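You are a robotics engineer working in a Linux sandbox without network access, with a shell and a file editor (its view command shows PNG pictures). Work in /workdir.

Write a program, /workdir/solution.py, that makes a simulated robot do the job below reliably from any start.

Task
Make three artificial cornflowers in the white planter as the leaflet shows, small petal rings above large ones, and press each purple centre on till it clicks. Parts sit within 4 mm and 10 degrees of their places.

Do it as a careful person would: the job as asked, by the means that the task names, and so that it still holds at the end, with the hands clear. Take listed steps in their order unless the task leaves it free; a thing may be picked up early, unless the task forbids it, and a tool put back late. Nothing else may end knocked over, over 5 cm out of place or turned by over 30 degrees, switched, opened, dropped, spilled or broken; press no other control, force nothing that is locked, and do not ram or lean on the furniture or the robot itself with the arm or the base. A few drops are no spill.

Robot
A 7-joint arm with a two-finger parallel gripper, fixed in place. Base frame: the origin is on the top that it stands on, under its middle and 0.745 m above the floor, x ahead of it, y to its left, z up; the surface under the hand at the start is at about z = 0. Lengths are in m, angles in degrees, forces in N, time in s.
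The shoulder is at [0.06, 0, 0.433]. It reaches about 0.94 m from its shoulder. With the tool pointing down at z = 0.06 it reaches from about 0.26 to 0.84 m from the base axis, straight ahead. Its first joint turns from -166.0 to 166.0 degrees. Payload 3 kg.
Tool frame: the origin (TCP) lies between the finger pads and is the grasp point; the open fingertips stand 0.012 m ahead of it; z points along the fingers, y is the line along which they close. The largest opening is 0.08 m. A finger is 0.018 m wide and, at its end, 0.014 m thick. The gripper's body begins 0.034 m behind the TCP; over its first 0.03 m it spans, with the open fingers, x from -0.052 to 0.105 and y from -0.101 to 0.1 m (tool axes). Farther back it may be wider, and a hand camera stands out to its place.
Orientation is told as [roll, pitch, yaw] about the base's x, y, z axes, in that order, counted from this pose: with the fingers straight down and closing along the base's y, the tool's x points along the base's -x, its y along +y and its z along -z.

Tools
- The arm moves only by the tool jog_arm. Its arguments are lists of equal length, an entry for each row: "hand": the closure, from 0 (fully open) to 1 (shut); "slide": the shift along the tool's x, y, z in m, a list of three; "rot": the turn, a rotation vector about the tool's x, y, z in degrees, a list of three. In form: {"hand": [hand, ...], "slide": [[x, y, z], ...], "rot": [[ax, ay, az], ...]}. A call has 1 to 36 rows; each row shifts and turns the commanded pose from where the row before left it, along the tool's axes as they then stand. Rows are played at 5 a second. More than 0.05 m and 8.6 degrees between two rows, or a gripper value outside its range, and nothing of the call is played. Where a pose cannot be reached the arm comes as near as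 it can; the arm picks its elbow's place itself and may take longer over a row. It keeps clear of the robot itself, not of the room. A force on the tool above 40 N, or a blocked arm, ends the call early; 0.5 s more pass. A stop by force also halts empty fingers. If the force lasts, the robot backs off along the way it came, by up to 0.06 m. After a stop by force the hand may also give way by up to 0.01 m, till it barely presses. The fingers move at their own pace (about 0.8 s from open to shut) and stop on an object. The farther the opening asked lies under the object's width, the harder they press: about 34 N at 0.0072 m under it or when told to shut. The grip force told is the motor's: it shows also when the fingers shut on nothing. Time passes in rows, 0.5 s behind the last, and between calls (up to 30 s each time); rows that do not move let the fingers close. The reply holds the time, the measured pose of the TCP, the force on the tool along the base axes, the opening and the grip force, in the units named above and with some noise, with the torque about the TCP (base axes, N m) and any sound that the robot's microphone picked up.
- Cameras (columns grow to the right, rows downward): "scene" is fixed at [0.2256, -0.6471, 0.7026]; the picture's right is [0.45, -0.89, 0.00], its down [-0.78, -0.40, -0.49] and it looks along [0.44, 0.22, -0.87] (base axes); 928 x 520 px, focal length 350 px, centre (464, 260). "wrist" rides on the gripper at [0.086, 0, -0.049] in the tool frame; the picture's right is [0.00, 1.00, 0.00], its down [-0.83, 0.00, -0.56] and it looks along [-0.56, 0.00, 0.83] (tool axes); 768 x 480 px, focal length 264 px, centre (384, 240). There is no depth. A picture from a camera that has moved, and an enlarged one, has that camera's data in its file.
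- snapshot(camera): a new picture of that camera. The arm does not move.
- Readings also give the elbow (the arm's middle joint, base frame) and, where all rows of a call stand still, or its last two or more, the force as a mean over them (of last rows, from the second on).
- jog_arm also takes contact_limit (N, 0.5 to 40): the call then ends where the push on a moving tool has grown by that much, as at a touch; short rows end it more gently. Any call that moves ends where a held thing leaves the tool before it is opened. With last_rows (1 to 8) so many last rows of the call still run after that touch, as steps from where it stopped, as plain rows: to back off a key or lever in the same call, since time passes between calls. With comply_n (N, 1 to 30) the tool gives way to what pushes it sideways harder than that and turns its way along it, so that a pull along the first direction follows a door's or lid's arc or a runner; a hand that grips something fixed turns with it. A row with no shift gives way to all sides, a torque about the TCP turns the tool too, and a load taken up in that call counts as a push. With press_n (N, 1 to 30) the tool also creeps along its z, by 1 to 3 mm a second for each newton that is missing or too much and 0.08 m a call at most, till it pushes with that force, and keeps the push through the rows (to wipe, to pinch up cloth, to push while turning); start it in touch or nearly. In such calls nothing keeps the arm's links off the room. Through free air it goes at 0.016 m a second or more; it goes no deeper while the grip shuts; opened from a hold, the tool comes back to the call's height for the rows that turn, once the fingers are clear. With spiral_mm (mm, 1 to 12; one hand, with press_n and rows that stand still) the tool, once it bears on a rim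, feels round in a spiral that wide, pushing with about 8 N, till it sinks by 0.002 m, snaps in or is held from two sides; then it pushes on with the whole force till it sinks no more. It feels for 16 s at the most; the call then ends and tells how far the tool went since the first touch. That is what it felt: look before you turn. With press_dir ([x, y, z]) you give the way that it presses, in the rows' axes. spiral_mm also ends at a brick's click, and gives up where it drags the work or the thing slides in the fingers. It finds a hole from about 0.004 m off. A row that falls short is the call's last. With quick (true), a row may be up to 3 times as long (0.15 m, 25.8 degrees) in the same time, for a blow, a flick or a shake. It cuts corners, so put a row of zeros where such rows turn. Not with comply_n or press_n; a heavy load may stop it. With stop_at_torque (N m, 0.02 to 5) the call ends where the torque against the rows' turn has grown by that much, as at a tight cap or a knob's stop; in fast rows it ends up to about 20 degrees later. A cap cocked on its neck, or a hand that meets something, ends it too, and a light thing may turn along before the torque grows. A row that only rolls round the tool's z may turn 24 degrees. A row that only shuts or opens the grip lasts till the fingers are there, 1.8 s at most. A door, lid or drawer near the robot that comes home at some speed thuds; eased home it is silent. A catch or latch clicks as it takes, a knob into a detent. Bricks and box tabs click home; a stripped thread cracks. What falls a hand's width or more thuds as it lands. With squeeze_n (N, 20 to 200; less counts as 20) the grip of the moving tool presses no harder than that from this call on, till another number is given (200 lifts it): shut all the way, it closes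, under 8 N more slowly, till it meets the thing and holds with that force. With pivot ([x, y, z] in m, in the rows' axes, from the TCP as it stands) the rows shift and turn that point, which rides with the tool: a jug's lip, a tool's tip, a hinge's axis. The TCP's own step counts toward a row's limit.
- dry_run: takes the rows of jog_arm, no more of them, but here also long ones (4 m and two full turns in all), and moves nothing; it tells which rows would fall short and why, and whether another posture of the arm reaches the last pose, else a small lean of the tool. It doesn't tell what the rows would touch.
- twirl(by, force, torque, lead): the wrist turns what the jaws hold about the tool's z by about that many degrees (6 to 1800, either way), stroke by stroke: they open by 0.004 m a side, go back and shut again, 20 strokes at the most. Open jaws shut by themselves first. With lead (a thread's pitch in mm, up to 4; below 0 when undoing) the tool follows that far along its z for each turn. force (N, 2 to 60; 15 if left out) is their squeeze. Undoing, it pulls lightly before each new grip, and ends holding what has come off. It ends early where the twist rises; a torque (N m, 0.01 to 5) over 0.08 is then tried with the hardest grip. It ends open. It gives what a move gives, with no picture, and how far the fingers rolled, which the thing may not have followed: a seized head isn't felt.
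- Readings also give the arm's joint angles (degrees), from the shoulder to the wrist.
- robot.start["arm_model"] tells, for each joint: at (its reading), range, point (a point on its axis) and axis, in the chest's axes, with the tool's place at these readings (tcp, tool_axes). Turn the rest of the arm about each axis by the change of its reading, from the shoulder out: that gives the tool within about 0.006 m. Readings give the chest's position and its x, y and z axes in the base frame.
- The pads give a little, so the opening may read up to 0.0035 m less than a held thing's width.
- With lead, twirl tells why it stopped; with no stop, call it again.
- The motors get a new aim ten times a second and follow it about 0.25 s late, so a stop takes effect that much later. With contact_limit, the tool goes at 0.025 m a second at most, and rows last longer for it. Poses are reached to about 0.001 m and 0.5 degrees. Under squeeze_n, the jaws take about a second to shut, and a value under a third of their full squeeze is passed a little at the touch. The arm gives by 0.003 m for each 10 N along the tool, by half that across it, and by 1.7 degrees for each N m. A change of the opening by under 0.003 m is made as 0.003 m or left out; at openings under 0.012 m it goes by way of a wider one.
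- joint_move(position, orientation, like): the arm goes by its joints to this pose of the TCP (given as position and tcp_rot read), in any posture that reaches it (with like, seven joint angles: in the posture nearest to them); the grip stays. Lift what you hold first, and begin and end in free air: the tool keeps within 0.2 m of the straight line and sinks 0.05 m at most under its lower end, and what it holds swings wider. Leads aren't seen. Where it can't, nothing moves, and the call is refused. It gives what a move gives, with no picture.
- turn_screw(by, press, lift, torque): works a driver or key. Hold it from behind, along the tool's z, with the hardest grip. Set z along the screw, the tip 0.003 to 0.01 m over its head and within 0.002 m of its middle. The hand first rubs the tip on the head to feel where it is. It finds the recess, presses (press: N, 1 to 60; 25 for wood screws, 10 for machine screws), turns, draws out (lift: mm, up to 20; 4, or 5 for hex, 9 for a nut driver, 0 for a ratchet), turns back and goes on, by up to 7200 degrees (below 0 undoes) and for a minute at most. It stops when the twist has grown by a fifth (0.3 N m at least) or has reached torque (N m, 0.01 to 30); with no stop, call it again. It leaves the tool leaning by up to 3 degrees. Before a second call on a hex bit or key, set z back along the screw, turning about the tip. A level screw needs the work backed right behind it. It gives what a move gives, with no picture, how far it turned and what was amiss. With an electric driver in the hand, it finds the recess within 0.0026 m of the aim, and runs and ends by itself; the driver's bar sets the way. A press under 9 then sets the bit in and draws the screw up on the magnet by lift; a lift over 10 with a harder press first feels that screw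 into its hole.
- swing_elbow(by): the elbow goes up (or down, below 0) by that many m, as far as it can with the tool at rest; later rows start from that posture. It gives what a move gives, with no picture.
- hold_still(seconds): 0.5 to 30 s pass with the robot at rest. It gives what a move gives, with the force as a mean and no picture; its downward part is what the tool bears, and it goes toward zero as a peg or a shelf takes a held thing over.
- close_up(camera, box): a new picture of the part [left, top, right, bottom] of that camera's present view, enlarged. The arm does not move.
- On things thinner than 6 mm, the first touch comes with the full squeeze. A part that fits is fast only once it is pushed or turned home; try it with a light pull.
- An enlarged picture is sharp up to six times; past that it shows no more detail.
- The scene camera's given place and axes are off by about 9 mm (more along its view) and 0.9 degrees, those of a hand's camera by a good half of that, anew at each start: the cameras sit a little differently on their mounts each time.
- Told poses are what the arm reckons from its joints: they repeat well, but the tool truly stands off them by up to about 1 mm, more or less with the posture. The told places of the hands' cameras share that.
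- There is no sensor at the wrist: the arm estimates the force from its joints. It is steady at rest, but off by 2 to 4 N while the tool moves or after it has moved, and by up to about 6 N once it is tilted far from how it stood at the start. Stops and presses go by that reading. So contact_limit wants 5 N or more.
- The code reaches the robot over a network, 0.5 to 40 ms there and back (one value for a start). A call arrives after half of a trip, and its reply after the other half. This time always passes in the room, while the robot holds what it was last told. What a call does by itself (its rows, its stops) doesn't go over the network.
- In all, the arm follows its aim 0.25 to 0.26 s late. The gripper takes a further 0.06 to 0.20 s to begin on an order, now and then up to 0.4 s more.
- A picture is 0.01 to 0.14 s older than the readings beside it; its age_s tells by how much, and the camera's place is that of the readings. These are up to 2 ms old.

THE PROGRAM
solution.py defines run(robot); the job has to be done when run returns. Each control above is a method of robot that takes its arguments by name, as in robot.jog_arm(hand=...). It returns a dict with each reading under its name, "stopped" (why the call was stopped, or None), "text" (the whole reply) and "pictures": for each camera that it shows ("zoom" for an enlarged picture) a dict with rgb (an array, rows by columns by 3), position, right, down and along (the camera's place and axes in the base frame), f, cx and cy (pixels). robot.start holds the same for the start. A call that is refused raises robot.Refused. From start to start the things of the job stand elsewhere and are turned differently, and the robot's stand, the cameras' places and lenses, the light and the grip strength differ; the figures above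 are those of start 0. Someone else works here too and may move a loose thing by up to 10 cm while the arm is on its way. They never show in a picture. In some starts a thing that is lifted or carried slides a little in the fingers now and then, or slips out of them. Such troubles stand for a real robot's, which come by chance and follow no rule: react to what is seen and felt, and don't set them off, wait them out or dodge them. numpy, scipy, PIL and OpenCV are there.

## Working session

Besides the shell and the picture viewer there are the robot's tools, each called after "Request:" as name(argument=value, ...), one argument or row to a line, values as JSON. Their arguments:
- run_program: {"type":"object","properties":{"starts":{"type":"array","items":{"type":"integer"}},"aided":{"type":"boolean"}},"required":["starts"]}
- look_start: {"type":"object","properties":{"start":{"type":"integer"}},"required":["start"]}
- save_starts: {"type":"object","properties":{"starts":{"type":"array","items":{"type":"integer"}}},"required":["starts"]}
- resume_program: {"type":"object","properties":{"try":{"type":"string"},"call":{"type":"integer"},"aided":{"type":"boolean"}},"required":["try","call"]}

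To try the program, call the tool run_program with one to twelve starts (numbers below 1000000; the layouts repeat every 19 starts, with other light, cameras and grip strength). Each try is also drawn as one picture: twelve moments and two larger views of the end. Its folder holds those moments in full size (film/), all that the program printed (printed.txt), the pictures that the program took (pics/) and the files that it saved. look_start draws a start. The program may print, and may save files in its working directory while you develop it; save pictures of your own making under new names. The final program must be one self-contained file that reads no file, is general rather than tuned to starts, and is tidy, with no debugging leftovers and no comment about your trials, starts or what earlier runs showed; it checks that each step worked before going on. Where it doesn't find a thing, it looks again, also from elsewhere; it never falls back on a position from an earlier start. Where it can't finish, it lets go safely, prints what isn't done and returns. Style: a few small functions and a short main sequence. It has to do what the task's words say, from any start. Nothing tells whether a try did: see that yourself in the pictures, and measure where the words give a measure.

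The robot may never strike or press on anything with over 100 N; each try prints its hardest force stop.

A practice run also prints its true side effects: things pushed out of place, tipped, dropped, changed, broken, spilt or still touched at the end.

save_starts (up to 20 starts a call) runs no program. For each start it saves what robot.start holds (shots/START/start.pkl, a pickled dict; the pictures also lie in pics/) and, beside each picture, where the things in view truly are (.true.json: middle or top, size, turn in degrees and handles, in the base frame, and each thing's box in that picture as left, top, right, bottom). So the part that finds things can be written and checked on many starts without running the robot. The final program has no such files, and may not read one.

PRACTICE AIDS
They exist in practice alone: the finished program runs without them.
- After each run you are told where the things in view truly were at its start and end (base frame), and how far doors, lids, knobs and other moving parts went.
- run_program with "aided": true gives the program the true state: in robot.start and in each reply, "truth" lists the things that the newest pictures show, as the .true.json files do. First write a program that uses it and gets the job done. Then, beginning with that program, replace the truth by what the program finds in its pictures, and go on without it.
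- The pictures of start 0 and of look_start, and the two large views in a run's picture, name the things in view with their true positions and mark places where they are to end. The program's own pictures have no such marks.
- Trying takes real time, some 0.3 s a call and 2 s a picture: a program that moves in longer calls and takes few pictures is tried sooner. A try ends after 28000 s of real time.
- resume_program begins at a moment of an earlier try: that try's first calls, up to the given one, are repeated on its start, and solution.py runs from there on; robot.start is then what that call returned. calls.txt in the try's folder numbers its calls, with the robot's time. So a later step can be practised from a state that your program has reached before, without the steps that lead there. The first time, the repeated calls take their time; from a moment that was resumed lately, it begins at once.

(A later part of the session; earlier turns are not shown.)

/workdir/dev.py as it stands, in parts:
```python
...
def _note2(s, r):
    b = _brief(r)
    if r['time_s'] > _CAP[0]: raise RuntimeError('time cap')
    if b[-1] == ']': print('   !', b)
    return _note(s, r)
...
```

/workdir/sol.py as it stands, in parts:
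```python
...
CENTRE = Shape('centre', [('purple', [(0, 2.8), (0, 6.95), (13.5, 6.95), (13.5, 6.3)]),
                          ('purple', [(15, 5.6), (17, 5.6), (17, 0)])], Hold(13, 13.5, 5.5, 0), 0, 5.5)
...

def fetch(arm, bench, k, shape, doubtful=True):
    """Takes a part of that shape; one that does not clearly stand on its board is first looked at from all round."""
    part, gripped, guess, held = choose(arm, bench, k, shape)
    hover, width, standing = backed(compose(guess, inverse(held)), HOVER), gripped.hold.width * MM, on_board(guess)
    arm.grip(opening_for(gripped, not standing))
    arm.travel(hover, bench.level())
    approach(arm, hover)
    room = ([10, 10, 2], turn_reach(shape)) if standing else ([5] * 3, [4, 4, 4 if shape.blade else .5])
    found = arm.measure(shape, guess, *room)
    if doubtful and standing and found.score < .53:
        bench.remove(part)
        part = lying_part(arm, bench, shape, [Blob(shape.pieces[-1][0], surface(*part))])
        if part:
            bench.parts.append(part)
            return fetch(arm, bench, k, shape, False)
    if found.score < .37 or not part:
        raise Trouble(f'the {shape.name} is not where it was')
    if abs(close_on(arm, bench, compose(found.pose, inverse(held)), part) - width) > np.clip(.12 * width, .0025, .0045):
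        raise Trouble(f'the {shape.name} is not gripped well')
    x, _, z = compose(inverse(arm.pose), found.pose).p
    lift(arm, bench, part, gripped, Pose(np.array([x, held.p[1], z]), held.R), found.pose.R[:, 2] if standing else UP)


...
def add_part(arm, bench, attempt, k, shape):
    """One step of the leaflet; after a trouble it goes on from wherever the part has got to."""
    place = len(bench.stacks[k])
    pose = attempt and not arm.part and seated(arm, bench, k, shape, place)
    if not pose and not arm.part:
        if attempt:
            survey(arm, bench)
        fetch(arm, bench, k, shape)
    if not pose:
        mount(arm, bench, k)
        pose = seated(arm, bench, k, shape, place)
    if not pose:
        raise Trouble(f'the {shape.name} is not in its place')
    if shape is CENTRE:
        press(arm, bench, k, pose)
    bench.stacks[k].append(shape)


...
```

```bash
cd /workdir && python3 - <<'E'
s=open('p4.py').read()
s=s.replace('''def fetch(arm, bench, k, shape, doubtful=True):
    """Takes a part of that shape; one that does not clearly stand on its board is first looked at from all round."""''','''def fetch(arm, bench, k, shape, sure):
    """Takes a part of that shape; one that seems to stand, with a score under sure, is first seen from all round."""''')
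s=s.replace("    if doubtful and standing and found.score < .53:","    if standing and found.score < sure:")
s=s.replace("return fetch(arm, bench, k, shape, False)","return fetch(arm, bench, k, shape, 0)")
s=s.replace("        fetch(arm, bench, k, shape)\n","        fetch(arm, bench, k, shape, .7 if attempt and shape is CENTRE else .53)\n")
open('p4.py','w').write(s)
s=open('dev.py').read().replace("raise RuntimeError('time cap')","raise RuntimeError('time cap')"); open('dev.py','w').write(s)
E
grep -n "fetch(" p4.py; bash mk.sh; awk 'length>120' sol.py; cp p1.py p2.py p3.py p4.py bak/
```

```text
133:def plan_fetch(arm, bench, k, part):
318:        gripped, pose, held = plan_fetch(arm, bench, k, part)
325:def fetch(arm, bench, k, shape, sure):
339:            return fetch(arm, bench, k, shape, 0)
469:        fetch(arm, bench, k, shape, .7 if attempt and shape is CENTRE else .53)
1390 sol.py
```

Request:
run_program(
  starts=[79,80,81,82,83,84,85,86,87,88,89,90],
)

```text
start 79: the program ran to its end; ended at 1438 s after 982 calls; force stops 0; side effects: none; picture: runs/035_start79/film.png
truly, at the start (base frame, m): flower planter middle [0.43, -0.326, 0.029], turned 3.0 degrees; short flower stem middle [0.142, -0.252, 0.073], turned 3.0 degrees; leaf pair middle [0.09, -0.325, 0.024], turned 11.0 degrees; flower cup middle [0.078, -0.446, 0.033], turned 3.0 degrees; large blue petal ring middle [0.766, -0.252, 0.015], turned 0.0 degrees; small blue petal ring middle [0.629, -0.34, 0.016], turned 0.0 degrees; long flower stem middle [0.215, -0.25, 0.091], turned 3.0 degrees; leaf pair middle [0.202, -0.318, 0.024], turned -3.0 degrees; flower cup middle [0.153, -0.441, 0.033], turned 3.0 degrees; large yellow petal ring middle [0.656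, -0.252, 0.015], turned 0.0 degrees; small yellow petal ring middle [0.781, -0.34, 0.016], turned 0.0 degrees; short flower stem middle [0.067, -0.256, 0.073], turned 3.0 degrees; leaf pair middle [0.149, -0.376, 0.024], turned 6.0 degrees; flower cup middle [0.228, -0.437, 0.033], turned 3.0 degrees; pink bud ring middle [0.705, -0.36, 0.02], turned 0.0 degrees; flower centre middle [0.63, -0.435, 0.017], turned 0.0 degrees
truly, at the end (base frame, m): flower planter middle [0.43, -0.326, 0.029], turned 3.0 degrees; short flower stem middle [0.521, -0.321, 0.085], turned 36.0 degrees; leaf pair middle [0.522, -0.321, 0.096], turned 38.0 degrees; flower cup middle [0.521, -0.322, 0.162], turned 78.0 degrees; large blue petal ring middle [0.337, -0.331, 0.168], turned -91.0 degrees; small blue petal ring middle [0.338, -0.331, 0.178], turned 146.0 degrees; long flower stem middle [0.429, -0.326, 0.103], turned 13.0 degrees; leaf pair middle [0.337, -0.33, 0.096], turned 28.0 degrees; flower cup middle [0.429, -0.326, 0.197], turned 39.0 degrees; large yellow petal ring middle [0.43, -0.327, 0.203], turned -70.0 degrees; small yellow petal ring middle [0.429, -0.325, 0.213], turned -16.0 degrees; short flower stem middle [0.337, -0.33, 0.085], turned -14.0 degrees; leaf pair middle [0.429, -0.326, 0.118], turned -12.0 degrees; flower cup middle [0.337, -0.33, 0.162], turned -4.0 degrees; pink bud ring middle [0.521, -0.322, 0.173], turned 34.0 degrees; flower centre middle [0.337, -0.33, 0.188], turned -19.0 degrees
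-0.3208  0.1815] d=[-0.4 -0.3  2.2] tilt=0.8 s=0.65 c=0.82
   ! t=1346.0 p=[0.5231, -0.3212, 0.2095] r=[-0.4, 0.1, 30.0] j=[-35, 22, 0, 125, 0, 32, -64] w=0.0 ['stopped in row 10: F']
   ! t=1353.3 p=[0.5233, -0.3215, 0.2083] r=[0.0, -0.1, 30.0] j=[-35, 23, 0, 124, 0, 33, -65] w=0.0 ['heard: snap', 'stopped in row 15: F']
  fit centre [192, 193] at [ 0.3379 -0.3302  0.1797] d=[-0.3 -0.   0.3] tilt=0.6 s=0.62 c=0.62
  straight 0
  fit centre [194, 195] at [ 0.4268 -0.3238  0.2147] d=[-3.2  1.7  0.4] tilt=0.6 s=0.54 c=0.37
Checking flower 2: a flower was leaning.
  planter [[0.3383, -0.3302, 0.0545], [0.4301, -0.3253, 0.0545], [0.522, -0.3205, 0.0545]] [-0.0026 -0.0007 -0.0011 -0.0013 -0.0067 -0.0005]
  fit centre [198, 199] at [ 0.4299 -0.3258  0.2149] d=[-0.3 -0.5  0.6] tilt=0.6 s=0.54 c=0.37
  straight 1
  fit centre [200, 201] at [ 0.5219 -0.3213  0.1794] d=[-0.2 -0.9  0.1] tilt=1.1 s=0.58 c=0.56
  straight 2
Flower 1 is complete.
Flower 2 is complete.
Flower 3 is complete.
mem 367

start 80: the program ran to its end; ended at 1387 s after 956 calls; force stops 0; side effects: none; picture: runs/035_start80/film.png
truly, at the start (base frame, m): flower planter middle [0.418, -0.303, 0.029], turned 7.0 degrees; short flower stem middle [0.13, -0.257, 0.073], turned 2.0 degrees; leaf pair middle [0.077, -0.329, 0.024], turned 10.0 degrees; flower cup middle [0.063, -0.45, 0.033], turned 2.0 degrees; large blue petal ring middle [0.763, -0.242, 0.015], turned 4.0 degrees; small blue petal ring middle [0.632, -0.338, 0.016], turned 4.0 degrees; long flower stem middle [0.203, -0.256, 0.091], turned 2.0 degrees; leaf pair middle [0.189, -0.325, 0.024], turned -4.0 degrees; flower cup middle [0.138, -0.447, 0.033], turned 2.0 degrees; large yellow petal ring middle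 [0.653, -0.249, 0.015], turned 4.0 degrees; small yellow petal ring middle [0.783, -0.329, 0.016], turned 4.0 degrees; short flower stem middle [0.055, -0.26, 0.073], turned 2.0 degrees; leaf pair middle [0.135, -0.382, 0.024], turned 5.0 degrees; flower cup middle [0.213, -0.444, 0.033], turned 2.0 degrees; pink bud ring middle [0.709, -0.354, 0.02], turned 4.0 degrees; flower centre middle [0.638, -0.433, 0.017], turned 4.0 degrees
truly, at the end (base frame, m): flower planter middle [0.418, -0.303, 0.029], turned 7.0 degrees; short flower stem middle [0.509, -0.291, 0.085], turned 39.0 degrees; leaf pair middle [0.509, -0.291, 0.096], turned 42.0 degrees; flower cup middle [0.51, -0.291, 0.162], turned 86.0 degrees; large blue petal ring middle [0.326, -0.314, 0.168], turned -90.0 degrees; small blue petal ring middle [0.327, -0.314, 0.178], turned -148.0 degrees; long flower stem middle [0.418, -0.302, 0.103], turned 32.0 degrees; leaf pair middle [0.327, -0.314, 0.096], turned 32.0 degrees; flower cup middle [0.418, -0.302, 0.197], turned 52.0 degrees; large yellow petal ring middle [0.419, -0.302, 0.203], turned -53.0 degrees; small yellow petal ring middle [0.418, -0.302, 0.213], turned 0.0 degrees; short flower stem middle [0.327, -0.314, 0.085], turned 4.0 degrees; leaf pair middle [0.418, -0.302, 0.118], turned -7.0 degrees; flower cup middle [0.326, -0.314, 0.162], turned 29.0 degrees; pink bud ring middle [0.511, -0.291, 0.173], turned 24.0 degrees; flower centre middle [0.326, -0.314, 0.188], turned -16.0 degrees
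47
  put 2s t=1305.8 p=[0.5222, -0.3018, 0.2197] r=[0.1, 33.6, -37.7] j=[-5, 42, -35, 95, 22, 85, -11] w=0.0254 
  fit centre [184, 185] at [ 0.5105 -0.2918  0.1814] d=[0.7 0.1 2.2] tilt=0.9 s=0.65 c=0.85
   ! t=1323.8 p=[0.5116, -0.2924, 0.2098] r=[-0.2, -0.1, 44.9] j=[-31, 19, -2, 130, 1, 30, -79] w=0.0 ['stopped in row 10: F']
   ! t=1330.8 p=[0.5114, -0.2925, 0.2095] r=[-0.5, -0.2, 45.2] j=[-31, 19, -2, 130, 1, 30, -79] w=0.0 ['stopped in row 13: F']
   ! t=1338.2 p=[0.5136, -0.2935, 0.2085] r=[-0.5, -0.3, 45.2] j=[-31, 20, -2, 130, 1, 30, -79] w=0.0 ['heard: snap', 'stopped in row 15: F']
  fit centre [192, 193] at [ 0.327  -0.3146  0.1794] d=[-0.2  0.3  0.1] tilt=0.5 s=0.61 c=0.71
  straight 0
  fit centre [194, 195] at [ 0.4193 -0.3035  0.215 ] d=[ 0.7 -0.2  0.8] tilt=0.2 s=0.51 c=0.42
  straight 1
  fit centre [196, 197] at [ 0.5103 -0.2914  0.1791] d=[ 0.5  0.5 -0.1] tilt=2.1 s=0.54 c=0.69
  straight 2
Flower 1 is complete.
Flower 2 is complete.
Flower 3 is complete.
mem 362

start 81: the program ran to its end; ended at 1582 s after 1093 calls; force stops 0; side effects: none; picture: runs/035_start81/film.png
truly, at the start (base frame, m): flower planter middle [0.418, -0.302, 0.029], turned 2.0 degrees; short flower stem middle [0.14, -0.226, 0.073], turned -5.0 degrees; leaf pair middle [0.079, -0.291, 0.024], turned 3.0 degrees; flower cup middle [0.05, -0.409, 0.033], turned -5.0 degrees; large blue petal ring middle [0.765, -0.248, 0.015], turned -2.0 degrees; small blue petal ring middle [0.625, -0.331, 0.016], turned -2.0 degrees; long flower stem middle [0.213, -0.234, 0.091], turned -5.0 degrees; leaf pair middle [0.19, -0.3, 0.024], turned -11.0 degrees; flower cup middle [0.125, -0.415, 0.033], turned -5.0 degrees; large yellow petal ring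 middle [0.655, -0.244, 0.015], turned -2.0 degrees; small yellow petal ring middle [0.777, -0.337, 0.016], turned -2.0 degrees; short flower stem middle [0.066, -0.22, 0.073], turned -5.0 degrees; leaf pair middle [0.13, -0.351, 0.024], turned -2.0 degrees; flower cup middle [0.2, -0.421, 0.033], turned -5.0 degrees; pink bud ring middle [0.701, -0.354, 0.02], turned -2.0 degrees; flower centre middle [0.623, -0.426, 0.017], turned -2.0 degrees
truly, at the end (base frame, m): flower planter middle [0.418, -0.302, 0.029], turned 2.0 degrees; short flower stem middle [0.51, -0.298, 0.085], turned 47.0 degrees; leaf pair middle [0.51, -0.298, 0.096], turned 37.0 degrees; flower cup middle [0.511, -0.298, 0.162], turned 77.0 degrees; large blue petal ring middle [0.326, -0.306, 0.168], turned -79.0 degrees; small blue petal ring middle [0.326, -0.306, 0.178], turned 149.0 degrees; long flower stem middle [0.418, -0.302, 0.103], turned 3.0 degrees; leaf pair middle [0.326, -0.305, 0.096], turned 27.0 degrees; flower cup middle [0.419, -0.302, 0.197], turned 26.0 degrees; large yellow petal ring middle [0.419, -0.303, 0.203], turned -64.0 degrees; small yellow petal ring middle [0.419, -0.302, 0.213], turned -16.0 degrees; short flower stem middle [0.326, -0.305, 0.085], turned -19.0 degrees; leaf pair middle [0.419, -0.302, 0.118], turned -13.0 degrees; flower cup middle [0.326, -0.305, 0.162], turned 17.0 degrees; pink bud ring middle [0.512, -0.298, 0.173], turned 17.0 degrees; flower centre middle [0.326, -0.305, 0.188], turned -2.0 degrees
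 centre [204, 205] at [ 0.5133 -0.2963  0.1798] d=[1.7 1.1 0.6] tilt=1.0 s=0.57 c=0.62
Checking flower 3: a flower was leaning.
  planter [[0.3278, -0.3049, 0.0545], [0.4197, -0.3012, 0.0545], [0.5116, -0.2975, 0.0545]] [-0.0036  0.0009 -0.007   0.0002 -0.0044 -0.0062]
  fit centre [208, 209] at [ 0.5139 -0.2957  0.1797] d=[2.3 1.6 0.5] tilt=2.3 s=0.58 c=0.57
Checking flower 3: a flower was leaning.
  planter [[0.3278, -0.3049, 0.0545], [0.4197, -0.3012, 0.0545], [0.5116, -0.2975, 0.0545]] [-0.0036  0.0009 -0.007   0.0002 -0.0044 -0.0062]
  fit centre [212, 213] at [ 0.5137 -0.2956  0.1795] d=[2.1 1.8 0.2] tilt=2.8 s=0.57 c=0.58
Checking flower 3: a flower was leaning.
  planter [[0.3278, -0.3049, 0.0545], [0.4197, -0.3012, 0.0545], [0.5116, -0.2975, 0.0545]] [-0.0036  0.0009 -0.007   0.0002 -0.0044 -0.0062]
  fit centre [216, 217] at [ 0.5128 -0.2968  0.1795] d=[1.2 0.6 0.3] tilt=0.8 s=0.58 c=0.58
  straight 2
Flower 1 is complete.
Flower 2 is complete.
Flower 3 is complete.
mem 365

start 82: the program ran to its end; ended at 1297 s after 856 calls; force stops 0; side effects: fl yellow out is still touched; fl yellow out does not stay where it was left; picture: runs/035_start82/film.png
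truly, at the start (base frame, m): flower planter middle [0.417, -0.308, 0.029], turned 19.0 degrees; short flower stem middle [0.135, -0.23, 0.073], turned 0.0 degrees; leaf pair middle [0.079, -0.299, 0.024], turned 8.0 degrees; flower cup middle [0.059, -0.419, 0.033], turned 0.0 degrees; large blue petal ring middle [0.763, -0.249, 0.015], turned -1.0 degrees; small blue petal ring middle [0.625, -0.336, 0.016], turned -1.0 degrees; long flower stem middle [0.208, -0.233, 0.091], turned 0.0 degrees; leaf pair middle [0.191, -0.3, 0.024], turned -6.0 degrees; flower cup middle [0.134, -0.42, 0.033], turned 0.0 degrees; large yellow petal ring middle [0.653, -0.248, 0.015], turned -1.0 degrees; small yellow petal ring middle [0.777, -0.337, 0.016], turned -1.0 degrees; short flower stem middle [0.06, -0.229, 0.073], turned 0.0 degrees; leaf pair middle [0.134, -0.355, 0.024], turned 3.0 degrees; flower cup middle [0.209, -0.42, 0.033], turned 0.0 degrees; pink bud ring middle [0.701, -0.357, 0.02], turned -1.0 degrees; flower centre middle [0.625, -0.431, 0.017], turned -1.0 degrees
truly, at the end (base frame, m): flower planter middle [0.417, -0.308, 0.029], turned 19.0 degrees; short flower stem middle [0.504, -0.277, 0.085], turned 39.0 degrees; leaf pair middle [0.504, -0.277, 0.096], turned 54.0 degrees; flower cup middle [0.504, -0.277, 0.162], turned 34.0 degrees; large blue petal ring middle [0.329, -0.338, 0.168], turned -95.0 degrees; small blue petal ring middle [0.625, -0.336, 0.016], turned 0.0 degrees; long flower stem middle [0.404, -0.215, 0.036], turned 15.0 degrees; leaf pair middle [0.33, -0.338, 0.096], turned 44.0 degrees; flower cup middle [0.364, -0.166, 0.009], turned -82.0 degrees; large yellow petal ring middle [0.412, -0.381, 0.352], turned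 73.0 degrees; small yellow petal ring middle [0.777, -0.337, 0.016], turned 0.0 degrees; short flower stem middle [0.33, -0.338, 0.085], turned 8.0 degrees; leaf pair middle [0.399, -0.176, 0.017], turned 16.0 degrees; flower cup middle [0.33, -0.337, 0.162], turned 5.0 degrees; pink bud ring middle [0.702, -0.357, 0.02], turned 0.0 degrees; flower centre middle [0.626, -0.431, 0.017], turned 0.0 degrees
llow ring to flower 2: the flower is not where it was.
  planter [[0.3296, -0.3358, 0.0542], [0.4165, -0.3057, 0.0542], [0.5034, -0.2755, 0.0542]] [ 0.0054 -0.0009  0.0078  0.0122  0.0035  0.0003]
  fit pin [224, 225] at [ 0.4179 -0.3111  0.2223] d=[ 1.4 -5.4  0.1] tilt=0.3 s=0.17 c=0.02
Adding the large yellow ring to flower 2: the flower is not where it was.
  planter [[0.3296, -0.3358, 0.0542], [0.4165, -0.3057, 0.0542], [0.5034, -0.2755, 0.0542]] [ 0.0054 -0.0009  0.0078  0.0122  0.0035  0.0003]
  fit pin [229, 230] at [ 0.4167 -0.3012  0.2232] d=[0.2 4.4 1. ] tilt=0.4 s=0.18 c=0.05
Adding the large yellow ring to flower 2: the flower is not where it was.
Not done: Adding the large yellow ring to flower 2.
  set down t=1290.4 p=[0.3803, -0.5181, 0.0437] r=[-0.4, 44.8, -90.6] j=[-64, 75, 0, 56, 18, 91, 20] w=0.0723 
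Flower 1 still lacks: small blue ring, centre.
Flower 2 still lacks: large yellow ring, small yellow ring, centre.
Flower 3 still lacks: pink bud ring, centre.
mem 374

start 83: the program ran to its end; ended at 1228 s after 776 calls; force stops 0; side effects: none; picture: runs/035_start83/film.png
truly, at the start (base frame, m): flower planter middle [0.432, -0.325, 0.029], turned -1.0 degrees; short flower stem middle [0.149, -0.218, 0.073], turned 1.0 degrees; leaf pair middle [0.094, -0.289, 0.024], turned 9.0 degrees; flower cup middle [0.076, -0.409, 0.033], turned 1.0 degrees; large blue petal ring middle [0.766, -0.252, 0.015], turned 0.0 degrees; small blue petal ring middle [0.629, -0.34, 0.016], turned 0.0 degrees; long flower stem middle [0.222, -0.22, 0.091], turned 1.0 degrees; leaf pair middle [0.206, -0.288, 0.024], turned -5.0 degrees; flower cup middle [0.151, -0.408, 0.033], turned 1.0 degrees; large yellow petal ring middle [0.656, -0.252, 0.015], turned 0.0 degrees; small yellow petal ring middle [0.781, -0.34, 0.016], turned 0.0 degrees; short flower stem middle [0.074, -0.219, 0.073], turned 1.0 degrees; leaf pair middle [0.151, -0.343, 0.024], turned 4.0 degrees; flower cup middle [0.226, -0.407, 0.033], turned 1.0 degrees; pink bud ring middle [0.705, -0.36, 0.02], turned 0.0 degrees; flower centre middle [0.63, -0.435, 0.017], turned 0.0 degrees
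truly, at the end (base frame, m): flower planter middle [0.432, -0.325, 0.029], turned -1.0 degrees; short flower stem middle [0.524, -0.326, 0.085], turned 44.0 degrees; leaf pair middle [0.094, -0.289, 0.024], turned 8.0 degrees; flower cup middle [0.076, -0.409, 0.033], turned 0.0 degrees; large blue petal ring middle [0.766, -0.252, 0.015], turned 0.0 degrees; small blue petal ring middle [0.629, -0.34, 0.016], turned 0.0 degrees; long flower stem middle [0.432, -0.325, 0.103], turned 13.0 degrees; leaf pair middle [0.206, -0.288, 0.024], turned -6.0 degrees; flower cup middle [0.151, -0.408, 0.033], turned 0.0 degrees; large yellow petal ring middle [0.656, -0.252, 0.015], turned 0.0 degrees; small yellow petal ring middle [0.781, -0.34, 0.016], turned 0.0 degrees; short flower stem middle [0.373, -0.397, 0.005], turned 107.0 degrees; leaf pair middle [0.151, -0.343, 0.024], turned 3.0 degrees; flower cup middle [0.226, -0.408, 0.033], turned 0.0 degrees; pink bud ring middle [0.705, -0.36, 0.02], turned 0.0 degrees; flower centre middle [0.63, -0.435, 0.017], turned 0.0 degrees
stem 337 [265, 266, 267, 268, 269, 270] mid=[ 0.3741 -0.3967  0.0054] tilt=90 s=0.77 true []
  survey 29s 15 missing [] [('short stem', [0.312, -0.415, 0.006])]
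Adding the short stem to flower 1: there is no room for the hand.
  planter [[0.3411, -0.3227, 0.0549], [0.4331, -0.3245, 0.0549], [0.5251, -0.3263, 0.0549]] [ 0.0019  0.0008  0.0073  0.0077 -0.0053  0.007 ]
  fit stem tip [273, 274] at [ 0.342  -0.3156  0.1523] d=[0.9 7.1 1.9] tilt=0.9 s=-0.00 c=0.00
  lying 19s short stem 319 [293, 294, 295, 296, 297, 298] mid=[ 0.3741 -0.3966  0.0053] tilt=90 s=0.77 true []
  survey 36s 15 missing [] [('short stem', [0.312, -0.415, 0.005])]
Adding the short stem to flower 1: there is no room for the hand.
Not done: Adding the short stem to flower 1.
Flower 1 still lacks: short stem, leaf pair, cup, large blue ring, small blue ring, centre.
Flower 2 still lacks: leaf pair, cup, large yellow ring, small yellow ring, centre.
Flower 3 still lacks: leaf pair, cup, pink bud ring, centre.
mem 365

start 84: the program ran to its end; ended at 1392 s after 952 calls; force stops 0; side effects: none; picture: runs/035_start84/film.png
truly, at the start (base frame, m): flower planter middle [0.408, -0.329, 0.029], turned 3.0 degrees; short flower stem middle [0.135, -0.245, 0.073], turned 0.0 degrees; leaf pair middle [0.079, -0.315, 0.024], turned 8.0 degrees; flower cup middle [0.06, -0.435, 0.033], turned 0.0 degrees; large blue petal ring middle [0.75, -0.233, 0.015], turned -1.0 degrees; small blue petal ring middle [0.612, -0.32, 0.016], turned -1.0 degrees; long flower stem middle [0.208, -0.248, 0.091], turned 0.0 degrees; leaf pair middle [0.191, -0.315, 0.024], turned -6.0 degrees; flower cup middle [0.135, -0.435, 0.033], turned 0.0 degrees; large yellow petal ring middle [0.64, -0.232, 0.015], turned -1.0 degrees; small yellow petal ring middle [0.764, -0.322, 0.016], turned -1.0 degrees; short flower stem middle [0.06, -0.245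, 0.073], turned 0.0 degrees; leaf pair middle [0.135, -0.37, 0.024], turned 3.0 degrees; flower cup middle [0.21, -0.435, 0.033], turned 0.0 degrees; pink bud ring middle [0.689, -0.341, 0.02], turned -1.0 degrees; flower centre middle [0.612, -0.415, 0.017], turned -1.0 degrees
truly, at the end (base frame, m): flower planter middle [0.408, -0.329, 0.029], turned 3.0 degrees; short flower stem middle [0.5, -0.325, 0.085], turned 30.0 degrees; leaf pair middle [0.5, -0.325, 0.096], turned 38.0 degrees; flower cup middle [0.5, -0.325, 0.162], turned 78.0 degrees; large blue petal ring middle [0.315, -0.335, 0.168], turned -143.0 degrees; small blue petal ring middle [0.315, -0.334, 0.178], turned 173.0 degrees; long flower stem middle [0.407, -0.329, 0.103], turned 10.0 degrees; leaf pair middle [0.316, -0.334, 0.096], turned 28.0 degrees; flower cup middle [0.407, -0.329, 0.197], turned 41.0 degrees; large yellow petal ring middle [0.407, -0.33, 0.203], turned -130.0 degrees; small yellow petal ring middle [0.408, -0.329, 0.213], turned -3.0 degrees; short flower stem middle [0.316, -0.334, 0.085], turned -18.0 degrees; leaf pair middle [0.407, -0.33, 0.118], turned -12.0 degrees; flower cup middle [0.315, -0.334, 0.162], turned -11.0 degrees; pink bud ring middle [0.5, -0.326, 0.173], turned 11.0 degrees; flower centre middle [0.315, -0.334, 0.188], turned -23.0 degrees
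32, 78, 2, 52, 0, 33, -185] w=0.0133 
  fit pin [180, 181] at [ 0.5007 -0.3248  0.1876] d=[ 0.   0.4 -0.8] tilt=0.3 s=0.64 c=0.47
  put 2s t=1317.8 p=[0.5085, -0.3286, 0.2249] r=[-0.1, 17.3, -27.0] j=[6, 36, -45, 111, 24, 63, -25] w=0.0256 
  fit centre [184, 185] at [ 0.5006 -0.3246  0.1818] d=[-0.1  0.6  1.6] tilt=1.3 s=0.66 c=0.81
   ! t=1335.7 p=[0.5009, -0.3254, 0.21] r=[0.1, -0.3, 29.6] j=[-36, 20, -1, 128, 1, 32, -67] w=0.0 ['stopped in row 10: F']
   ! t=1342.9 p=[0.5011, -0.3259, 0.2087] r=[-0.1, 0.0, 30.2] j=[-35, 21, -1, 128, 1, 32, -67] w=0.0 ['heard: snap', 'stopped in row 14: F']
  fit centre [192, 193] at [ 0.3164 -0.3345  0.1811] d=[-0.5 -0.1  0.9] tilt=1.3 s=0.61 c=0.78
  straight 0
  fit centre [194, 195] at [ 0.4083 -0.3296  0.215 ] d=[-0.4  0.1 -0.2] tilt=0.7 s=0.53 c=0.37
  straight 1
  fit centre [196, 197] at [ 0.5007 -0.3253  0.1796] d=[ 0.1 -0.1 -0.5] tilt=0.4 s=0.59 c=0.59
  straight 2
Flower 1 is complete.
Flower 2 is complete.
Flower 3 is complete.
mem 367

start 85: the program ran to its end; ended at 1455 s after 1009 calls; force stops 0; side effects: none; picture: runs/035_start85/film.png
truly, at the start (base frame, m): flower planter middle [0.42, -0.309, 0.029], turned 1.0 degrees; short flower stem middle [0.135, -0.245, 0.073], turned 0.0 degrees; leaf pair middle [0.079, -0.315, 0.024], turned 8.0 degrees; flower cup middle [0.06, -0.435, 0.033], turned 0.0 degrees; large blue petal ring middle [0.766, -0.252, 0.015], turned 0.0 degrees; small blue petal ring middle [0.629, -0.34, 0.016], turned 0.0 degrees; long flower stem middle [0.208, -0.248, 0.091], turned 0.0 degrees; leaf pair middle [0.191, -0.315, 0.024], turned -6.0 degrees; flower cup middle [0.135, -0.435, 0.033], turned 0.0 degrees; large yellow petal ring middle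 [0.656, -0.252, 0.015], turned 0.0 degrees; small yellow petal ring middle [0.781, -0.34, 0.016], turned 0.0 degrees; short flower stem middle [0.06, -0.245, 0.073], turned 0.0 degrees; leaf pair middle [0.135, -0.37, 0.024], turned 3.0 degrees; flower cup middle [0.21, -0.435, 0.033], turned 0.0 degrees; pink bud ring middle [0.705, -0.36, 0.02], turned 0.0 degrees; flower centre middle [0.63, -0.435, 0.017], turned 0.0 degrees
truly, at the end (base frame, m): flower planter middle [0.42, -0.309, 0.029], turned 1.0 degrees; short flower stem middle [0.512, -0.307, 0.085], turned 45.0 degrees; leaf pair middle [0.512, -0.307, 0.096], turned 37.0 degrees; flower cup middle [0.513, -0.307, 0.162], turned 77.0 degrees; large blue petal ring middle [0.328, -0.311, 0.168], turned -80.0 degrees; small blue petal ring middle [0.328, -0.311, 0.178], turned 148.0 degrees; long flower stem middle [0.42, -0.309, 0.103], turned 5.0 degrees; leaf pair middle [0.328, -0.311, 0.096], turned 26.0 degrees; flower cup middle [0.419, -0.309, 0.197], turned 46.0 degrees; large yellow petal ring middle [0.42, -0.31, 0.203], turned -66.0 degrees; small yellow petal ring middle [0.419, -0.309, 0.213], turned -2.0 degrees; short flower stem middle [0.328, -0.311, 0.085], turned -4.0 degrees; leaf pair middle [0.42, -0.31, 0.118], turned -14.0 degrees; flower cup middle [0.328, -0.311, 0.162], turned 34.0 degrees; pink bud ring middle [0.513, -0.308, 0.173], turned 12.0 degrees; flower centre middle [0.328, -0.311, 0.188], turned 1.0 degrees
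=0.0 ['heard: snap', 'stopped in row 14: F']
  fit centre [192, 193] at [ 0.3277 -0.309   0.1797] d=[-0.2  0.7  1. ] tilt=1.7 s=0.58 c=0.70
  straight 0
  fit centre [194, 195] at [ 0.4166 -0.3066  0.2146] d=[-3.3  0.8  1. ] tilt=1.9 s=0.47 c=0.36
Checking flower 2: a flower was leaning.
  planter [[0.3279, -0.3096, 0.0538], [0.4199, -0.3074, 0.0538], [0.5119, -0.3051, 0.0538]] [-0.0057 -0.0021  0.0037  0.0032 -0.0039  0.0014]
  fit centre [198, 199] at [ 0.4238 -0.3066  0.2131] d=[ 3.9  0.7 -0.5] tilt=0.2 s=0.48 c=0.25
Checking flower 2: a flower was leaning.
  planter [[0.3279, -0.3096, 0.0538], [0.4199, -0.3074, 0.0538], [0.5119, -0.3051, 0.0538]] [-0.0057 -0.0021  0.0037  0.0032 -0.0039  0.0014]
  fit centre [202, 203] at [ 0.419  -0.3075  0.2138] d=[-0.9 -0.1  0.2] tilt=1.2 s=0.49 c=0.29
  straight 1
  fit centre [204, 205] at [ 0.5123 -0.3057  0.1787] d=[ 0.5 -0.7  0.1] tilt=0.6 s=0.56 c=0.46
  straight 2
Flower 1 is complete.
Flower 2 is complete.
Flower 3 is complete.
mem 363

start 86: the program ran to its end; ended at 1403 s after 973 calls; force stops 0; side effects: none; picture: runs/035_start86/film.png
truly, at the start (base frame, m): flower planter middle [0.419, -0.324, 0.029], turned -29.0 degrees; short flower stem middle [0.141, -0.223, 0.073], turned -1.0 degrees; leaf pair middle [0.083, -0.292, 0.024], turned 7.0 degrees; flower cup middle [0.061, -0.411, 0.033], turned -1.0 degrees; large blue petal ring middle [0.766, -0.252, 0.015], turned 0.0 degrees; small blue petal ring middle [0.629, -0.34, 0.016], turned 0.0 degrees; long flower stem middle [0.213, -0.227, 0.091], turned -1.0 degrees; leaf pair middle [0.195, -0.295, 0.024], turned -7.0 degrees; flower cup middle [0.136, -0.413, 0.033], turned -1.0 degrees; large yellow petal ring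 middle [0.656, -0.252, 0.015], turned 0.0 degrees; small yellow petal ring middle [0.781, -0.34, 0.016], turned 0.0 degrees; short flower stem middle [0.066, -0.222, 0.073], turned -1.0 degrees; leaf pair middle [0.138, -0.348, 0.024], turned 2.0 degrees; flower cup middle [0.211, -0.415, 0.033], turned -1.0 degrees; pink bud ring middle [0.705, -0.36, 0.02], turned 0.0 degrees; flower centre middle [0.63, -0.435, 0.017], turned 0.0 degrees
truly, at the end (base frame, m): flower planter middle [0.419, -0.324, 0.029], turned -29.0 degrees; short flower stem middle [0.499, -0.369, 0.085], turned 26.0 degrees; leaf pair middle [0.499, -0.369, 0.096], turned 6.0 degrees; flower cup middle [0.499, -0.369, 0.162], turned 43.0 degrees; large blue petal ring middle [0.339, -0.28, 0.168], turned -78.0 degrees; small blue petal ring middle [0.338, -0.279, 0.178], turned 148.0 degrees; long flower stem middle [0.419, -0.324, 0.103], turned 9.0 degrees; leaf pair middle [0.338, -0.279, 0.096], turned -4.0 degrees; flower cup middle [0.418, -0.324, 0.197], turned 39.0 degrees; large yellow petal ring middle [0.418, -0.325, 0.203], turned -79.0 degrees; small yellow petal ring middle [0.418, -0.324, 0.213], turned -15.0 degrees; short flower stem middle [0.339, -0.279, 0.085], turned -39.0 degrees; leaf pair middle [0.419, -0.324, 0.118], turned -44.0 degrees; flower cup middle [0.339, -0.279, 0.162], turned 16.0 degrees; pink bud ring middle [0.5, -0.37, 0.173], turned -12.0 degrees; flower centre middle [0.339, -0.279, 0.188], turned -116.0 degrees
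 -0.3736  0.1803] d=[ 2.8 -1.9  1.2] tilt=3.2 s=0.62 c=0.65
   ! t=1313.9 p=[0.5016, -0.3749, 0.2099] r=[0.0, -0.1, -0.2] j=[-39, 24, -1, 121, 1, 34, -41] w=0.0 ['stopped in row 9: F']
   ! t=1320.7 p=[0.5022, -0.3761, 0.2086] r=[-0.6, -0.1, -0.2] j=[-39, 25, -1, 121, 0, 34, -40] w=0.0 ['heard: snap', 'stopped in row 13: F']
  fit centre [192, 193] at [ 0.3378 -0.2807  0.1799] d=[ 0.1 -0.2  0.8] tilt=0.6 s=0.55 c=0.43
  straight 0
  fit centre [194, 195] at [ 0.4173 -0.3255  0.2144] d=[-0.6 -0.3  0.4] tilt=0.7 s=0.54 c=0.38
  straight 1
  fit centre [196, 197] at [ 0.5008 -0.3741  0.1798] d=[ 4.  -1.9  0.7] tilt=1.2 s=0.60 c=0.65
Checking flower 3: a flower was leaning.
  planter [[0.3378, -0.2805, 0.0543], [0.418, -0.3255, 0.0543], [0.4982, -0.3706, 0.0543]] [-0.0004 -0.0045 -0.0081  0.0003 -0.0069 -0.0015]
  fit centre [200, 201] at [ 0.4987 -0.3701  0.1791] d=[0.2 0.6 0. ] tilt=0.4 s=0.60 c=0.60
  straight 2
Flower 1 is complete.
Flower 2 is complete.
Flower 3 is complete.
mem 366

start 87: the program ran to its end; ended at 1095 s after 692 calls; force stops 0; side effects: none; picture: runs/035_start87/film.png
truly, at the start (base frame, m): flower planter middle [0.425, -0.323, 0.029], turned 2.0 degrees; short flower stem middle [0.146, -0.26, 0.073], turned 0.0 degrees; leaf pair middle [0.09, -0.33, 0.024], turned 8.0 degrees; flower cup middle [0.071, -0.45, 0.033], turned 0.0 degrees; large blue petal ring middle [0.766, -0.252, 0.015], turned 0.0 degrees; small blue petal ring middle [0.629, -0.34, 0.016], turned 0.0 degrees; long flower stem middle [0.218, -0.262, 0.091], turned 0.0 degrees; leaf pair middle [0.202, -0.33, 0.024], turned -6.0 degrees; flower cup middle [0.146, -0.45, 0.033], turned 0.0 degrees; large yellow petal ring middle [0.656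, -0.252, 0.015], turned 0.0 degrees; small yellow petal ring middle [0.781, -0.34, 0.016], turned 0.0 degrees; short flower stem middle [0.071, -0.26, 0.073], turned 0.0 degrees; leaf pair middle [0.146, -0.385, 0.024], turned 3.0 degrees; flower cup middle [0.221, -0.45, 0.033], turned 0.0 degrees; pink bud ring middle [0.705, -0.36, 0.02], turned 0.0 degrees; flower centre middle [0.63, -0.435, 0.017], turned 0.0 degrees
truly, at the end (base frame, m): flower planter middle [0.425, -0.323, 0.029], turned 2.0 degrees; short flower stem middle [0.146, -0.26, 0.073], turned 0.0 degrees; leaf pair middle [0.09, -0.33, 0.024], turned 8.0 degrees; flower cup middle [0.071, -0.45, 0.033], turned 0.0 degrees; large blue petal ring middle [0.766, -0.252, 0.015], turned 0.0 degrees; small blue petal ring middle [0.629, -0.34, 0.016], turned 0.0 degrees; long flower stem middle [0.367, -0.417, 0.006], turned 86.0 degrees; leaf pair middle [0.202, -0.33, 0.024], turned -6.0 degrees; flower cup middle [0.146, -0.45, 0.033], turned 0.0 degrees; large yellow petal ring middle [0.656, -0.252, 0.015], turned 0.0 degrees; small yellow petal ring middle [0.781, -0.34, 0.016], turned 0.0 degrees; short flower stem middle [0.071, -0.26, 0.073], turned 0.0 degrees; leaf pair middle [0.146, -0.385, 0.024], turned 3.0 degrees; flower cup middle [0.221, -0.45, 0.033], turned 0.0 degrees; pink bud ring middle [0.705, -0.36, 0.02], turned 0.0 degrees; flower centre middle [0.63, -0.435, 0.017], turned 0.0 degrees
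0, 251, 252, 253, 254] mid=[ 0.3676 -0.4171  0.0056] tilt=89 s=0.81 true []
  survey 36s 17 missing [] [('long stem', [0.45, -0.421, 0.004])]
Adding the long stem to flower 2: there is no room for the hand.
  planter [[0.3332, -0.3273, 0.0544], [0.4252, -0.3235, 0.0544], [0.5171, -0.3198, 0.0544]] [ 0.0033 -0.0022  0.0018  0.0018  0.0032  0.0018]
  fit stem tip [257, 258] at [ 0.428  -0.3307  0.1834] d=[ 2.9 -7.2 -1.5] tilt=0.9 s=0.02 c=0.00
  lying 15s long stem 365 [277, 278, 279, 280, 281, 282] mid=[ 0.3677 -0.4173  0.0055] tilt=89 s=0.78 true []
  survey 29s 17 missing [] [('long stem', [0.45, -0.421, 0.004])]
Adding the long stem to flower 2: there is no room for the hand.
Not done: Adding the long stem to flower 2.
Flower 1 still lacks: short stem, leaf pair, cup, large blue ring, small blue ring, centre.
Flower 2 still lacks: long stem, leaf pair, cup, large yellow ring, small yellow ring, centre.
Flower 3 still lacks: short stem, leaf pair, cup, pink bud ring, centre.
mem 365

start 88: the program ran to its end; ended at 1491 s after 1024 calls; force stops 0; side effects: none; picture: runs/035_start88/film.png
truly, at the start (base frame, m): flower planter middle [0.425, -0.346, 0.029], turned 22.0 degrees; short flower stem middle [0.136, -0.241, 0.073], turned -3.0 degrees; leaf pair middle [0.077, -0.308, 0.024], turned 5.0 degrees; flower cup middle [0.052, -0.427, 0.033], turned -3.0 degrees; large blue petal ring middle [0.766, -0.252, 0.015], turned 0.0 degrees; small blue petal ring middle [0.629, -0.34, 0.016], turned 0.0 degrees; long flower stem middle [0.209, -0.247, 0.091], turned -3.0 degrees; leaf pair middle [0.189, -0.314, 0.024], turned -9.0 degrees; flower cup middle [0.127, -0.431, 0.033], turned -3.0 degrees; large yellow petal ring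 middle [0.656, -0.252, 0.015], turned 0.0 degrees; small yellow petal ring middle [0.781, -0.34, 0.016], turned 0.0 degrees; short flower stem middle [0.062, -0.237, 0.073], turned -3.0 degrees; leaf pair middle [0.13, -0.366, 0.024], turned 0.0 degrees; flower cup middle [0.202, -0.435, 0.033], turned -3.0 degrees; pink bud ring middle [0.705, -0.36, 0.02], turned 0.0 degrees; flower centre middle [0.63, -0.435, 0.017], turned 0.0 degrees
truly, at the end (base frame, m): flower planter middle [0.425, -0.346, 0.029], turned 22.0 degrees; short flower stem middle [0.51, -0.311, 0.085], turned 38.0 degrees; leaf pair middle [0.51, -0.312, 0.096], turned 58.0 degrees; flower cup middle [0.51, -0.312, 0.162], turned 35.0 degrees; large blue petal ring middle [0.339, -0.38, 0.168], turned -88.0 degrees; small blue petal ring middle [0.339, -0.379, 0.178], turned 157.0 degrees; long flower stem middle [0.425, -0.346, 0.103], turned 7.0 degrees; leaf pair middle [0.339, -0.38, 0.096], turned 47.0 degrees; flower cup middle [0.424, -0.346, 0.197], turned 43.0 degrees; large yellow petal ring middle [0.425, -0.346, 0.203], turned -61.0 degrees; small yellow petal ring middle [0.424, -0.346, 0.213], turned -10.0 degrees; short flower stem middle [0.339, -0.38, 0.085], turned -5.0 degrees; leaf pair middle [0.424, -0.346, 0.118], turned 7.0 degrees; flower cup middle [0.339, -0.379, 0.162], turned 6.0 degrees; pink bud ring middle [0.51, -0.312, 0.173], turned -21.0 degrees; flower centre middle [0.339, -0.379, 0.188], turned -11.0 degrees
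196, 197] at [ 0.508  -0.316   0.1805] d=[-3.1 -2.8  1.5] tilt=1.6 s=0.49 c=0.46
Checking flower 3: a flower was leaning.
  planter [[0.3392, -0.381, 0.0542], [0.4246, -0.3467, 0.0542], [0.5099, -0.3123, 0.0542]] [-0.0037 -0.0026  0.0095 -0.0018  0.0015 -0.0031]
  fit centre [200, 201] at [ 0.508  -0.3161  0.1807] d=[-3.2 -2.8  1.7] tilt=2.7 s=0.49 c=0.48
Checking flower 3: a flower was leaning.
  planter [[0.3392, -0.381, 0.0542], [0.4246, -0.3467, 0.0542], [0.5099, -0.3123, 0.0542]] [-0.0037 -0.0026  0.0095 -0.0018  0.0015 -0.0031]
  fit centre [204, 205] at [ 0.5084 -0.3162  0.1805] d=[-2.9 -3.1  1.4] tilt=1.8 s=0.50 c=0.46
Checking flower 3: a flower was leaning.
  planter [[0.3392, -0.381, 0.0542], [0.4246, -0.3467, 0.0542], [0.5099, -0.3123, 0.0542]] [-0.0037 -0.0026  0.0095 -0.0018  0.0015 -0.0031]
  fit centre [208, 209] at [ 0.5097 -0.3128  0.1797] d=[-0.4 -0.4  0.7] tilt=0.6 s=0.52 c=0.38
  straight 2
Flower 1 is complete.
Flower 2 is complete.
Flower 3 is complete.
mem 365

start 89: the program ran to its end; ended at 1399 s after 952 calls; force stops 0; side effects: none; picture: runs/035_start89/film.png
truly, at the start (base frame, m): flower planter middle [0.418, -0.317, 0.029], turned 5.0 degrees; short flower stem middle [0.14, -0.234, 0.073], turned -1.0 degrees; leaf pair middle [0.084, -0.303, 0.024], turned 7.0 degrees; flower cup middle [0.063, -0.423, 0.033], turned -1.0 degrees; large blue petal ring middle [0.76, -0.242, 0.015], turned 2.0 degrees; small blue petal ring middle [0.625, -0.334, 0.016], turned 2.0 degrees; long flower stem middle [0.213, -0.237, 0.091], turned -1.0 degrees; leaf pair middle [0.196, -0.304, 0.024], turned -7.0 degrees; flower cup middle [0.138, -0.424, 0.033], turned -1.0 degrees; large yellow petal ring middle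 [0.65, -0.245, 0.015], turned 2.0 degrees; small yellow petal ring middle [0.777, -0.329, 0.016], turned 2.0 degrees; short flower stem middle [0.065, -0.233, 0.073], turned -1.0 degrees; leaf pair middle [0.139, -0.359, 0.024], turned 2.0 degrees; flower cup middle [0.213, -0.425, 0.033], turned -1.0 degrees; pink bud ring middle [0.702, -0.351, 0.02], turned 2.0 degrees; flower centre middle [0.629, -0.428, 0.017], turned 2.0 degrees
truly, at the end (base frame, m): flower planter middle [0.418, -0.317, 0.029], turned 5.0 degrees; short flower stem middle [0.51, -0.309, 0.085], turned 27.0 degrees; leaf pair middle [0.51, -0.309, 0.096], turned 40.0 degrees; flower cup middle [0.51, -0.309, 0.162], turned 81.0 degrees; large blue petal ring middle [0.326, -0.326, 0.168], turned -105.0 degrees; small blue petal ring middle [0.327, -0.325, 0.178], turned 142.0 degrees; long flower stem middle [0.418, -0.317, 0.103], turned 20.0 degrees; leaf pair middle [0.326, -0.325, 0.096], turned 30.0 degrees; flower cup middle [0.418, -0.316, 0.197], turned 34.0 degrees; large yellow petal ring middle [0.419, -0.317, 0.203], turned -67.0 degrees; small yellow petal ring middle [0.418, -0.316, 0.213], turned -19.0 degrees; short flower stem middle [0.327, -0.325, 0.085], turned -24.0 degrees; leaf pair middle [0.418, -0.316, 0.118], turned -10.0 degrees; flower cup middle [0.327, -0.325, 0.162], turned 5.0 degrees; pink bud ring middle [0.511, -0.31, 0.173], turned 16.0 degrees; flower centre middle [0.327, -0.325, 0.188], turned -13.0 degrees
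32, 80, 3, 55, 0, 16, -185] w=0.0133 
  fit pin [180, 181] at [ 0.5114 -0.3075  0.1875] d=[-0.5  0.7 -0.5] tilt=0.1 s=0.70 c=0.45
  put 2s t=1322.3 p=[0.524, -0.3147, 0.2217] r=[-0.1, 29.8, -24.9] j=[3, 44, -42, 97, 22, 80, -23] w=0.0253 
  fit centre [184, 185] at [ 0.5147 -0.3082  0.1817] d=[ 2.8 -0.3  1.9] tilt=2.8 s=0.68 c=0.88
   ! t=1342.2 p=[0.5162, -0.3081, 0.2102] r=[-0.2, -0.2, 29.9] j=[-34, 21, 0, 127, 0, 32, -64] w=0.0 ['stopped in row 11: F']
   ! t=1349.5 p=[0.5164, -0.3094, 0.2092] r=[-0.2, 0.0, 30.4] j=[-34, 21, -1, 127, 0, 32, -65] w=0.0 ['heard: snap', 'stopped in row 14: F']
  fit centre [192, 193] at [ 0.3283 -0.3252  0.1808] d=[-0.4 -0.5  0.9] tilt=1.7 s=0.64 c=0.75
  straight 0
  fit centre [194, 195] at [ 0.4199 -0.3153  0.2167] d=[-0.3  1.2  1.9] tilt=0.3 s=0.55 c=0.50
  straight 1
  fit centre [196, 197] at [ 0.5118 -0.309   0.1813] d=[-0.2 -0.9  1.5] tilt=2.6 s=0.62 c=0.73
  straight 2
Flower 1 is complete.
Flower 2 is complete.
Flower 3 is complete.
mem 366

start 90: the program ran to its end; ended at 1424 s after 957 calls; force stops 0; side effects: none; picture: runs/035_start90/film.png
truly, at the start (base frame, m): flower planter middle [0.407, -0.297, 0.029], turned 1.0 degrees; short flower stem middle [0.135, -0.245, 0.073], turned 0.0 degrees; leaf pair middle [0.079, -0.315, 0.024], turned 8.0 degrees; flower cup middle [0.06, -0.435, 0.033], turned 0.0 degrees; large blue petal ring middle [0.762, -0.238, 0.015], turned 4.0 degrees; small blue petal ring middle [0.632, -0.337, 0.016], turned 4.0 degrees; long flower stem middle [0.208, -0.247, 0.091], turned 0.0 degrees; leaf pair middle [0.191, -0.315, 0.024], turned -6.0 degrees; flower cup middle [0.135, -0.435, 0.033], turned 0.0 degrees; large yellow petal ring middle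 [0.652, -0.247, 0.015], turned 4.0 degrees; small yellow petal ring middle [0.784, -0.325, 0.016], turned 4.0 degrees; short flower stem middle [0.06, -0.245, 0.073], turned 0.0 degrees; leaf pair middle [0.135, -0.37, 0.024], turned 3.0 degrees; flower cup middle [0.21, -0.435, 0.033], turned 0.0 degrees; pink bud ring middle [0.71, -0.351, 0.02], turned 4.0 degrees; flower centre middle [0.64, -0.431, 0.017], turned 4.0 degrees
truly, at the end (base frame, m): flower planter middle [0.407, -0.297, 0.029], turned 1.0 degrees; short flower stem middle [0.499, -0.296, 0.085], turned 46.0 degrees; leaf pair middle [0.499, -0.296, 0.096], turned 36.0 degrees; flower cup middle [0.499, -0.296, 0.162], turned 76.0 degrees; large blue petal ring middle [0.314, -0.299, 0.168], turned -136.0 degrees; small blue petal ring middle [0.314, -0.298, 0.178], turned -22.0 degrees; long flower stem middle [0.407, -0.297, 0.103], turned 10.0 degrees; leaf pair middle [0.315, -0.299, 0.096], turned 26.0 degrees; flower cup middle [0.407, -0.296, 0.197], turned 45.0 degrees; large yellow petal ring middle [0.407, -0.297, 0.203], turned -56.0 degrees; small yellow petal ring middle [0.407, -0.296, 0.213], turned 0.0 degrees; short flower stem middle [0.315, -0.298, 0.085], turned -23.0 degrees; leaf pair middle [0.408, -0.297, 0.118], turned -14.0 degrees; flower cup middle [0.315, -0.298, 0.162], turned 18.0 degrees; pink bud ring middle [0.5, -0.296, 0.173], turned 34.0 degrees; flower centre middle [0.315, -0.298, 0.188], turned -10.0 degrees
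2, 81, 3, 53, -2, 18, -183] w=0.0133 
  fit pin [180, 181] at [ 0.4981 -0.2946  0.1871] d=[ 0.1  0.2 -0.2] tilt=0.1 s=0.70 c=0.47
  put 2s t=1347.8 p=[0.5129, -0.3033, 0.2226] r=[0.6, 28.4, -28.5] j=[4, 41, -43, 102, 23, 78, -21] w=0.0252 
  fit centre [184, 185] at [ 0.4978 -0.2948  0.1815] d=[-0.2 -0.   2.4] tilt=0.9 s=0.68 c=0.90
   ! t=1365.9 p=[0.4986, -0.2953, 0.2096] r=[-0.1, -0.3, 29.6] j=[-35, 18, 1, 132, 0, 30, -64] w=0.0 ['stopped in row 9: F']
   ! t=1373.3 p=[0.4987, -0.2955, 0.2082] r=[-0.2, -0.2, 29.7] j=[-34, 18, 0, 132, 0, 30, -64] w=0.0 ['heard: snap', 'stopped in row 14: F']
  fit centre [192, 193] at [ 0.3138 -0.2974  0.1811] d=[-0.3  0.3  2. ] tilt=1.0 s=0.60 c=0.74
  straight 0
  fit centre [194, 195] at [ 0.4061 -0.2956  0.2141] d=[ 0.   0.6 -0. ] tilt=0.1 s=0.53 c=0.40
  straight 1
  fit centre [196, 197] at [ 0.4983 -0.295   0.1792] d=[ 0.2 -0.3  0.1] tilt=0.4 s=0.66 c=0.71
  straight 2
Flower 1 is complete.
Flower 2 is complete.
Flower 3 is complete.
mem 362
```

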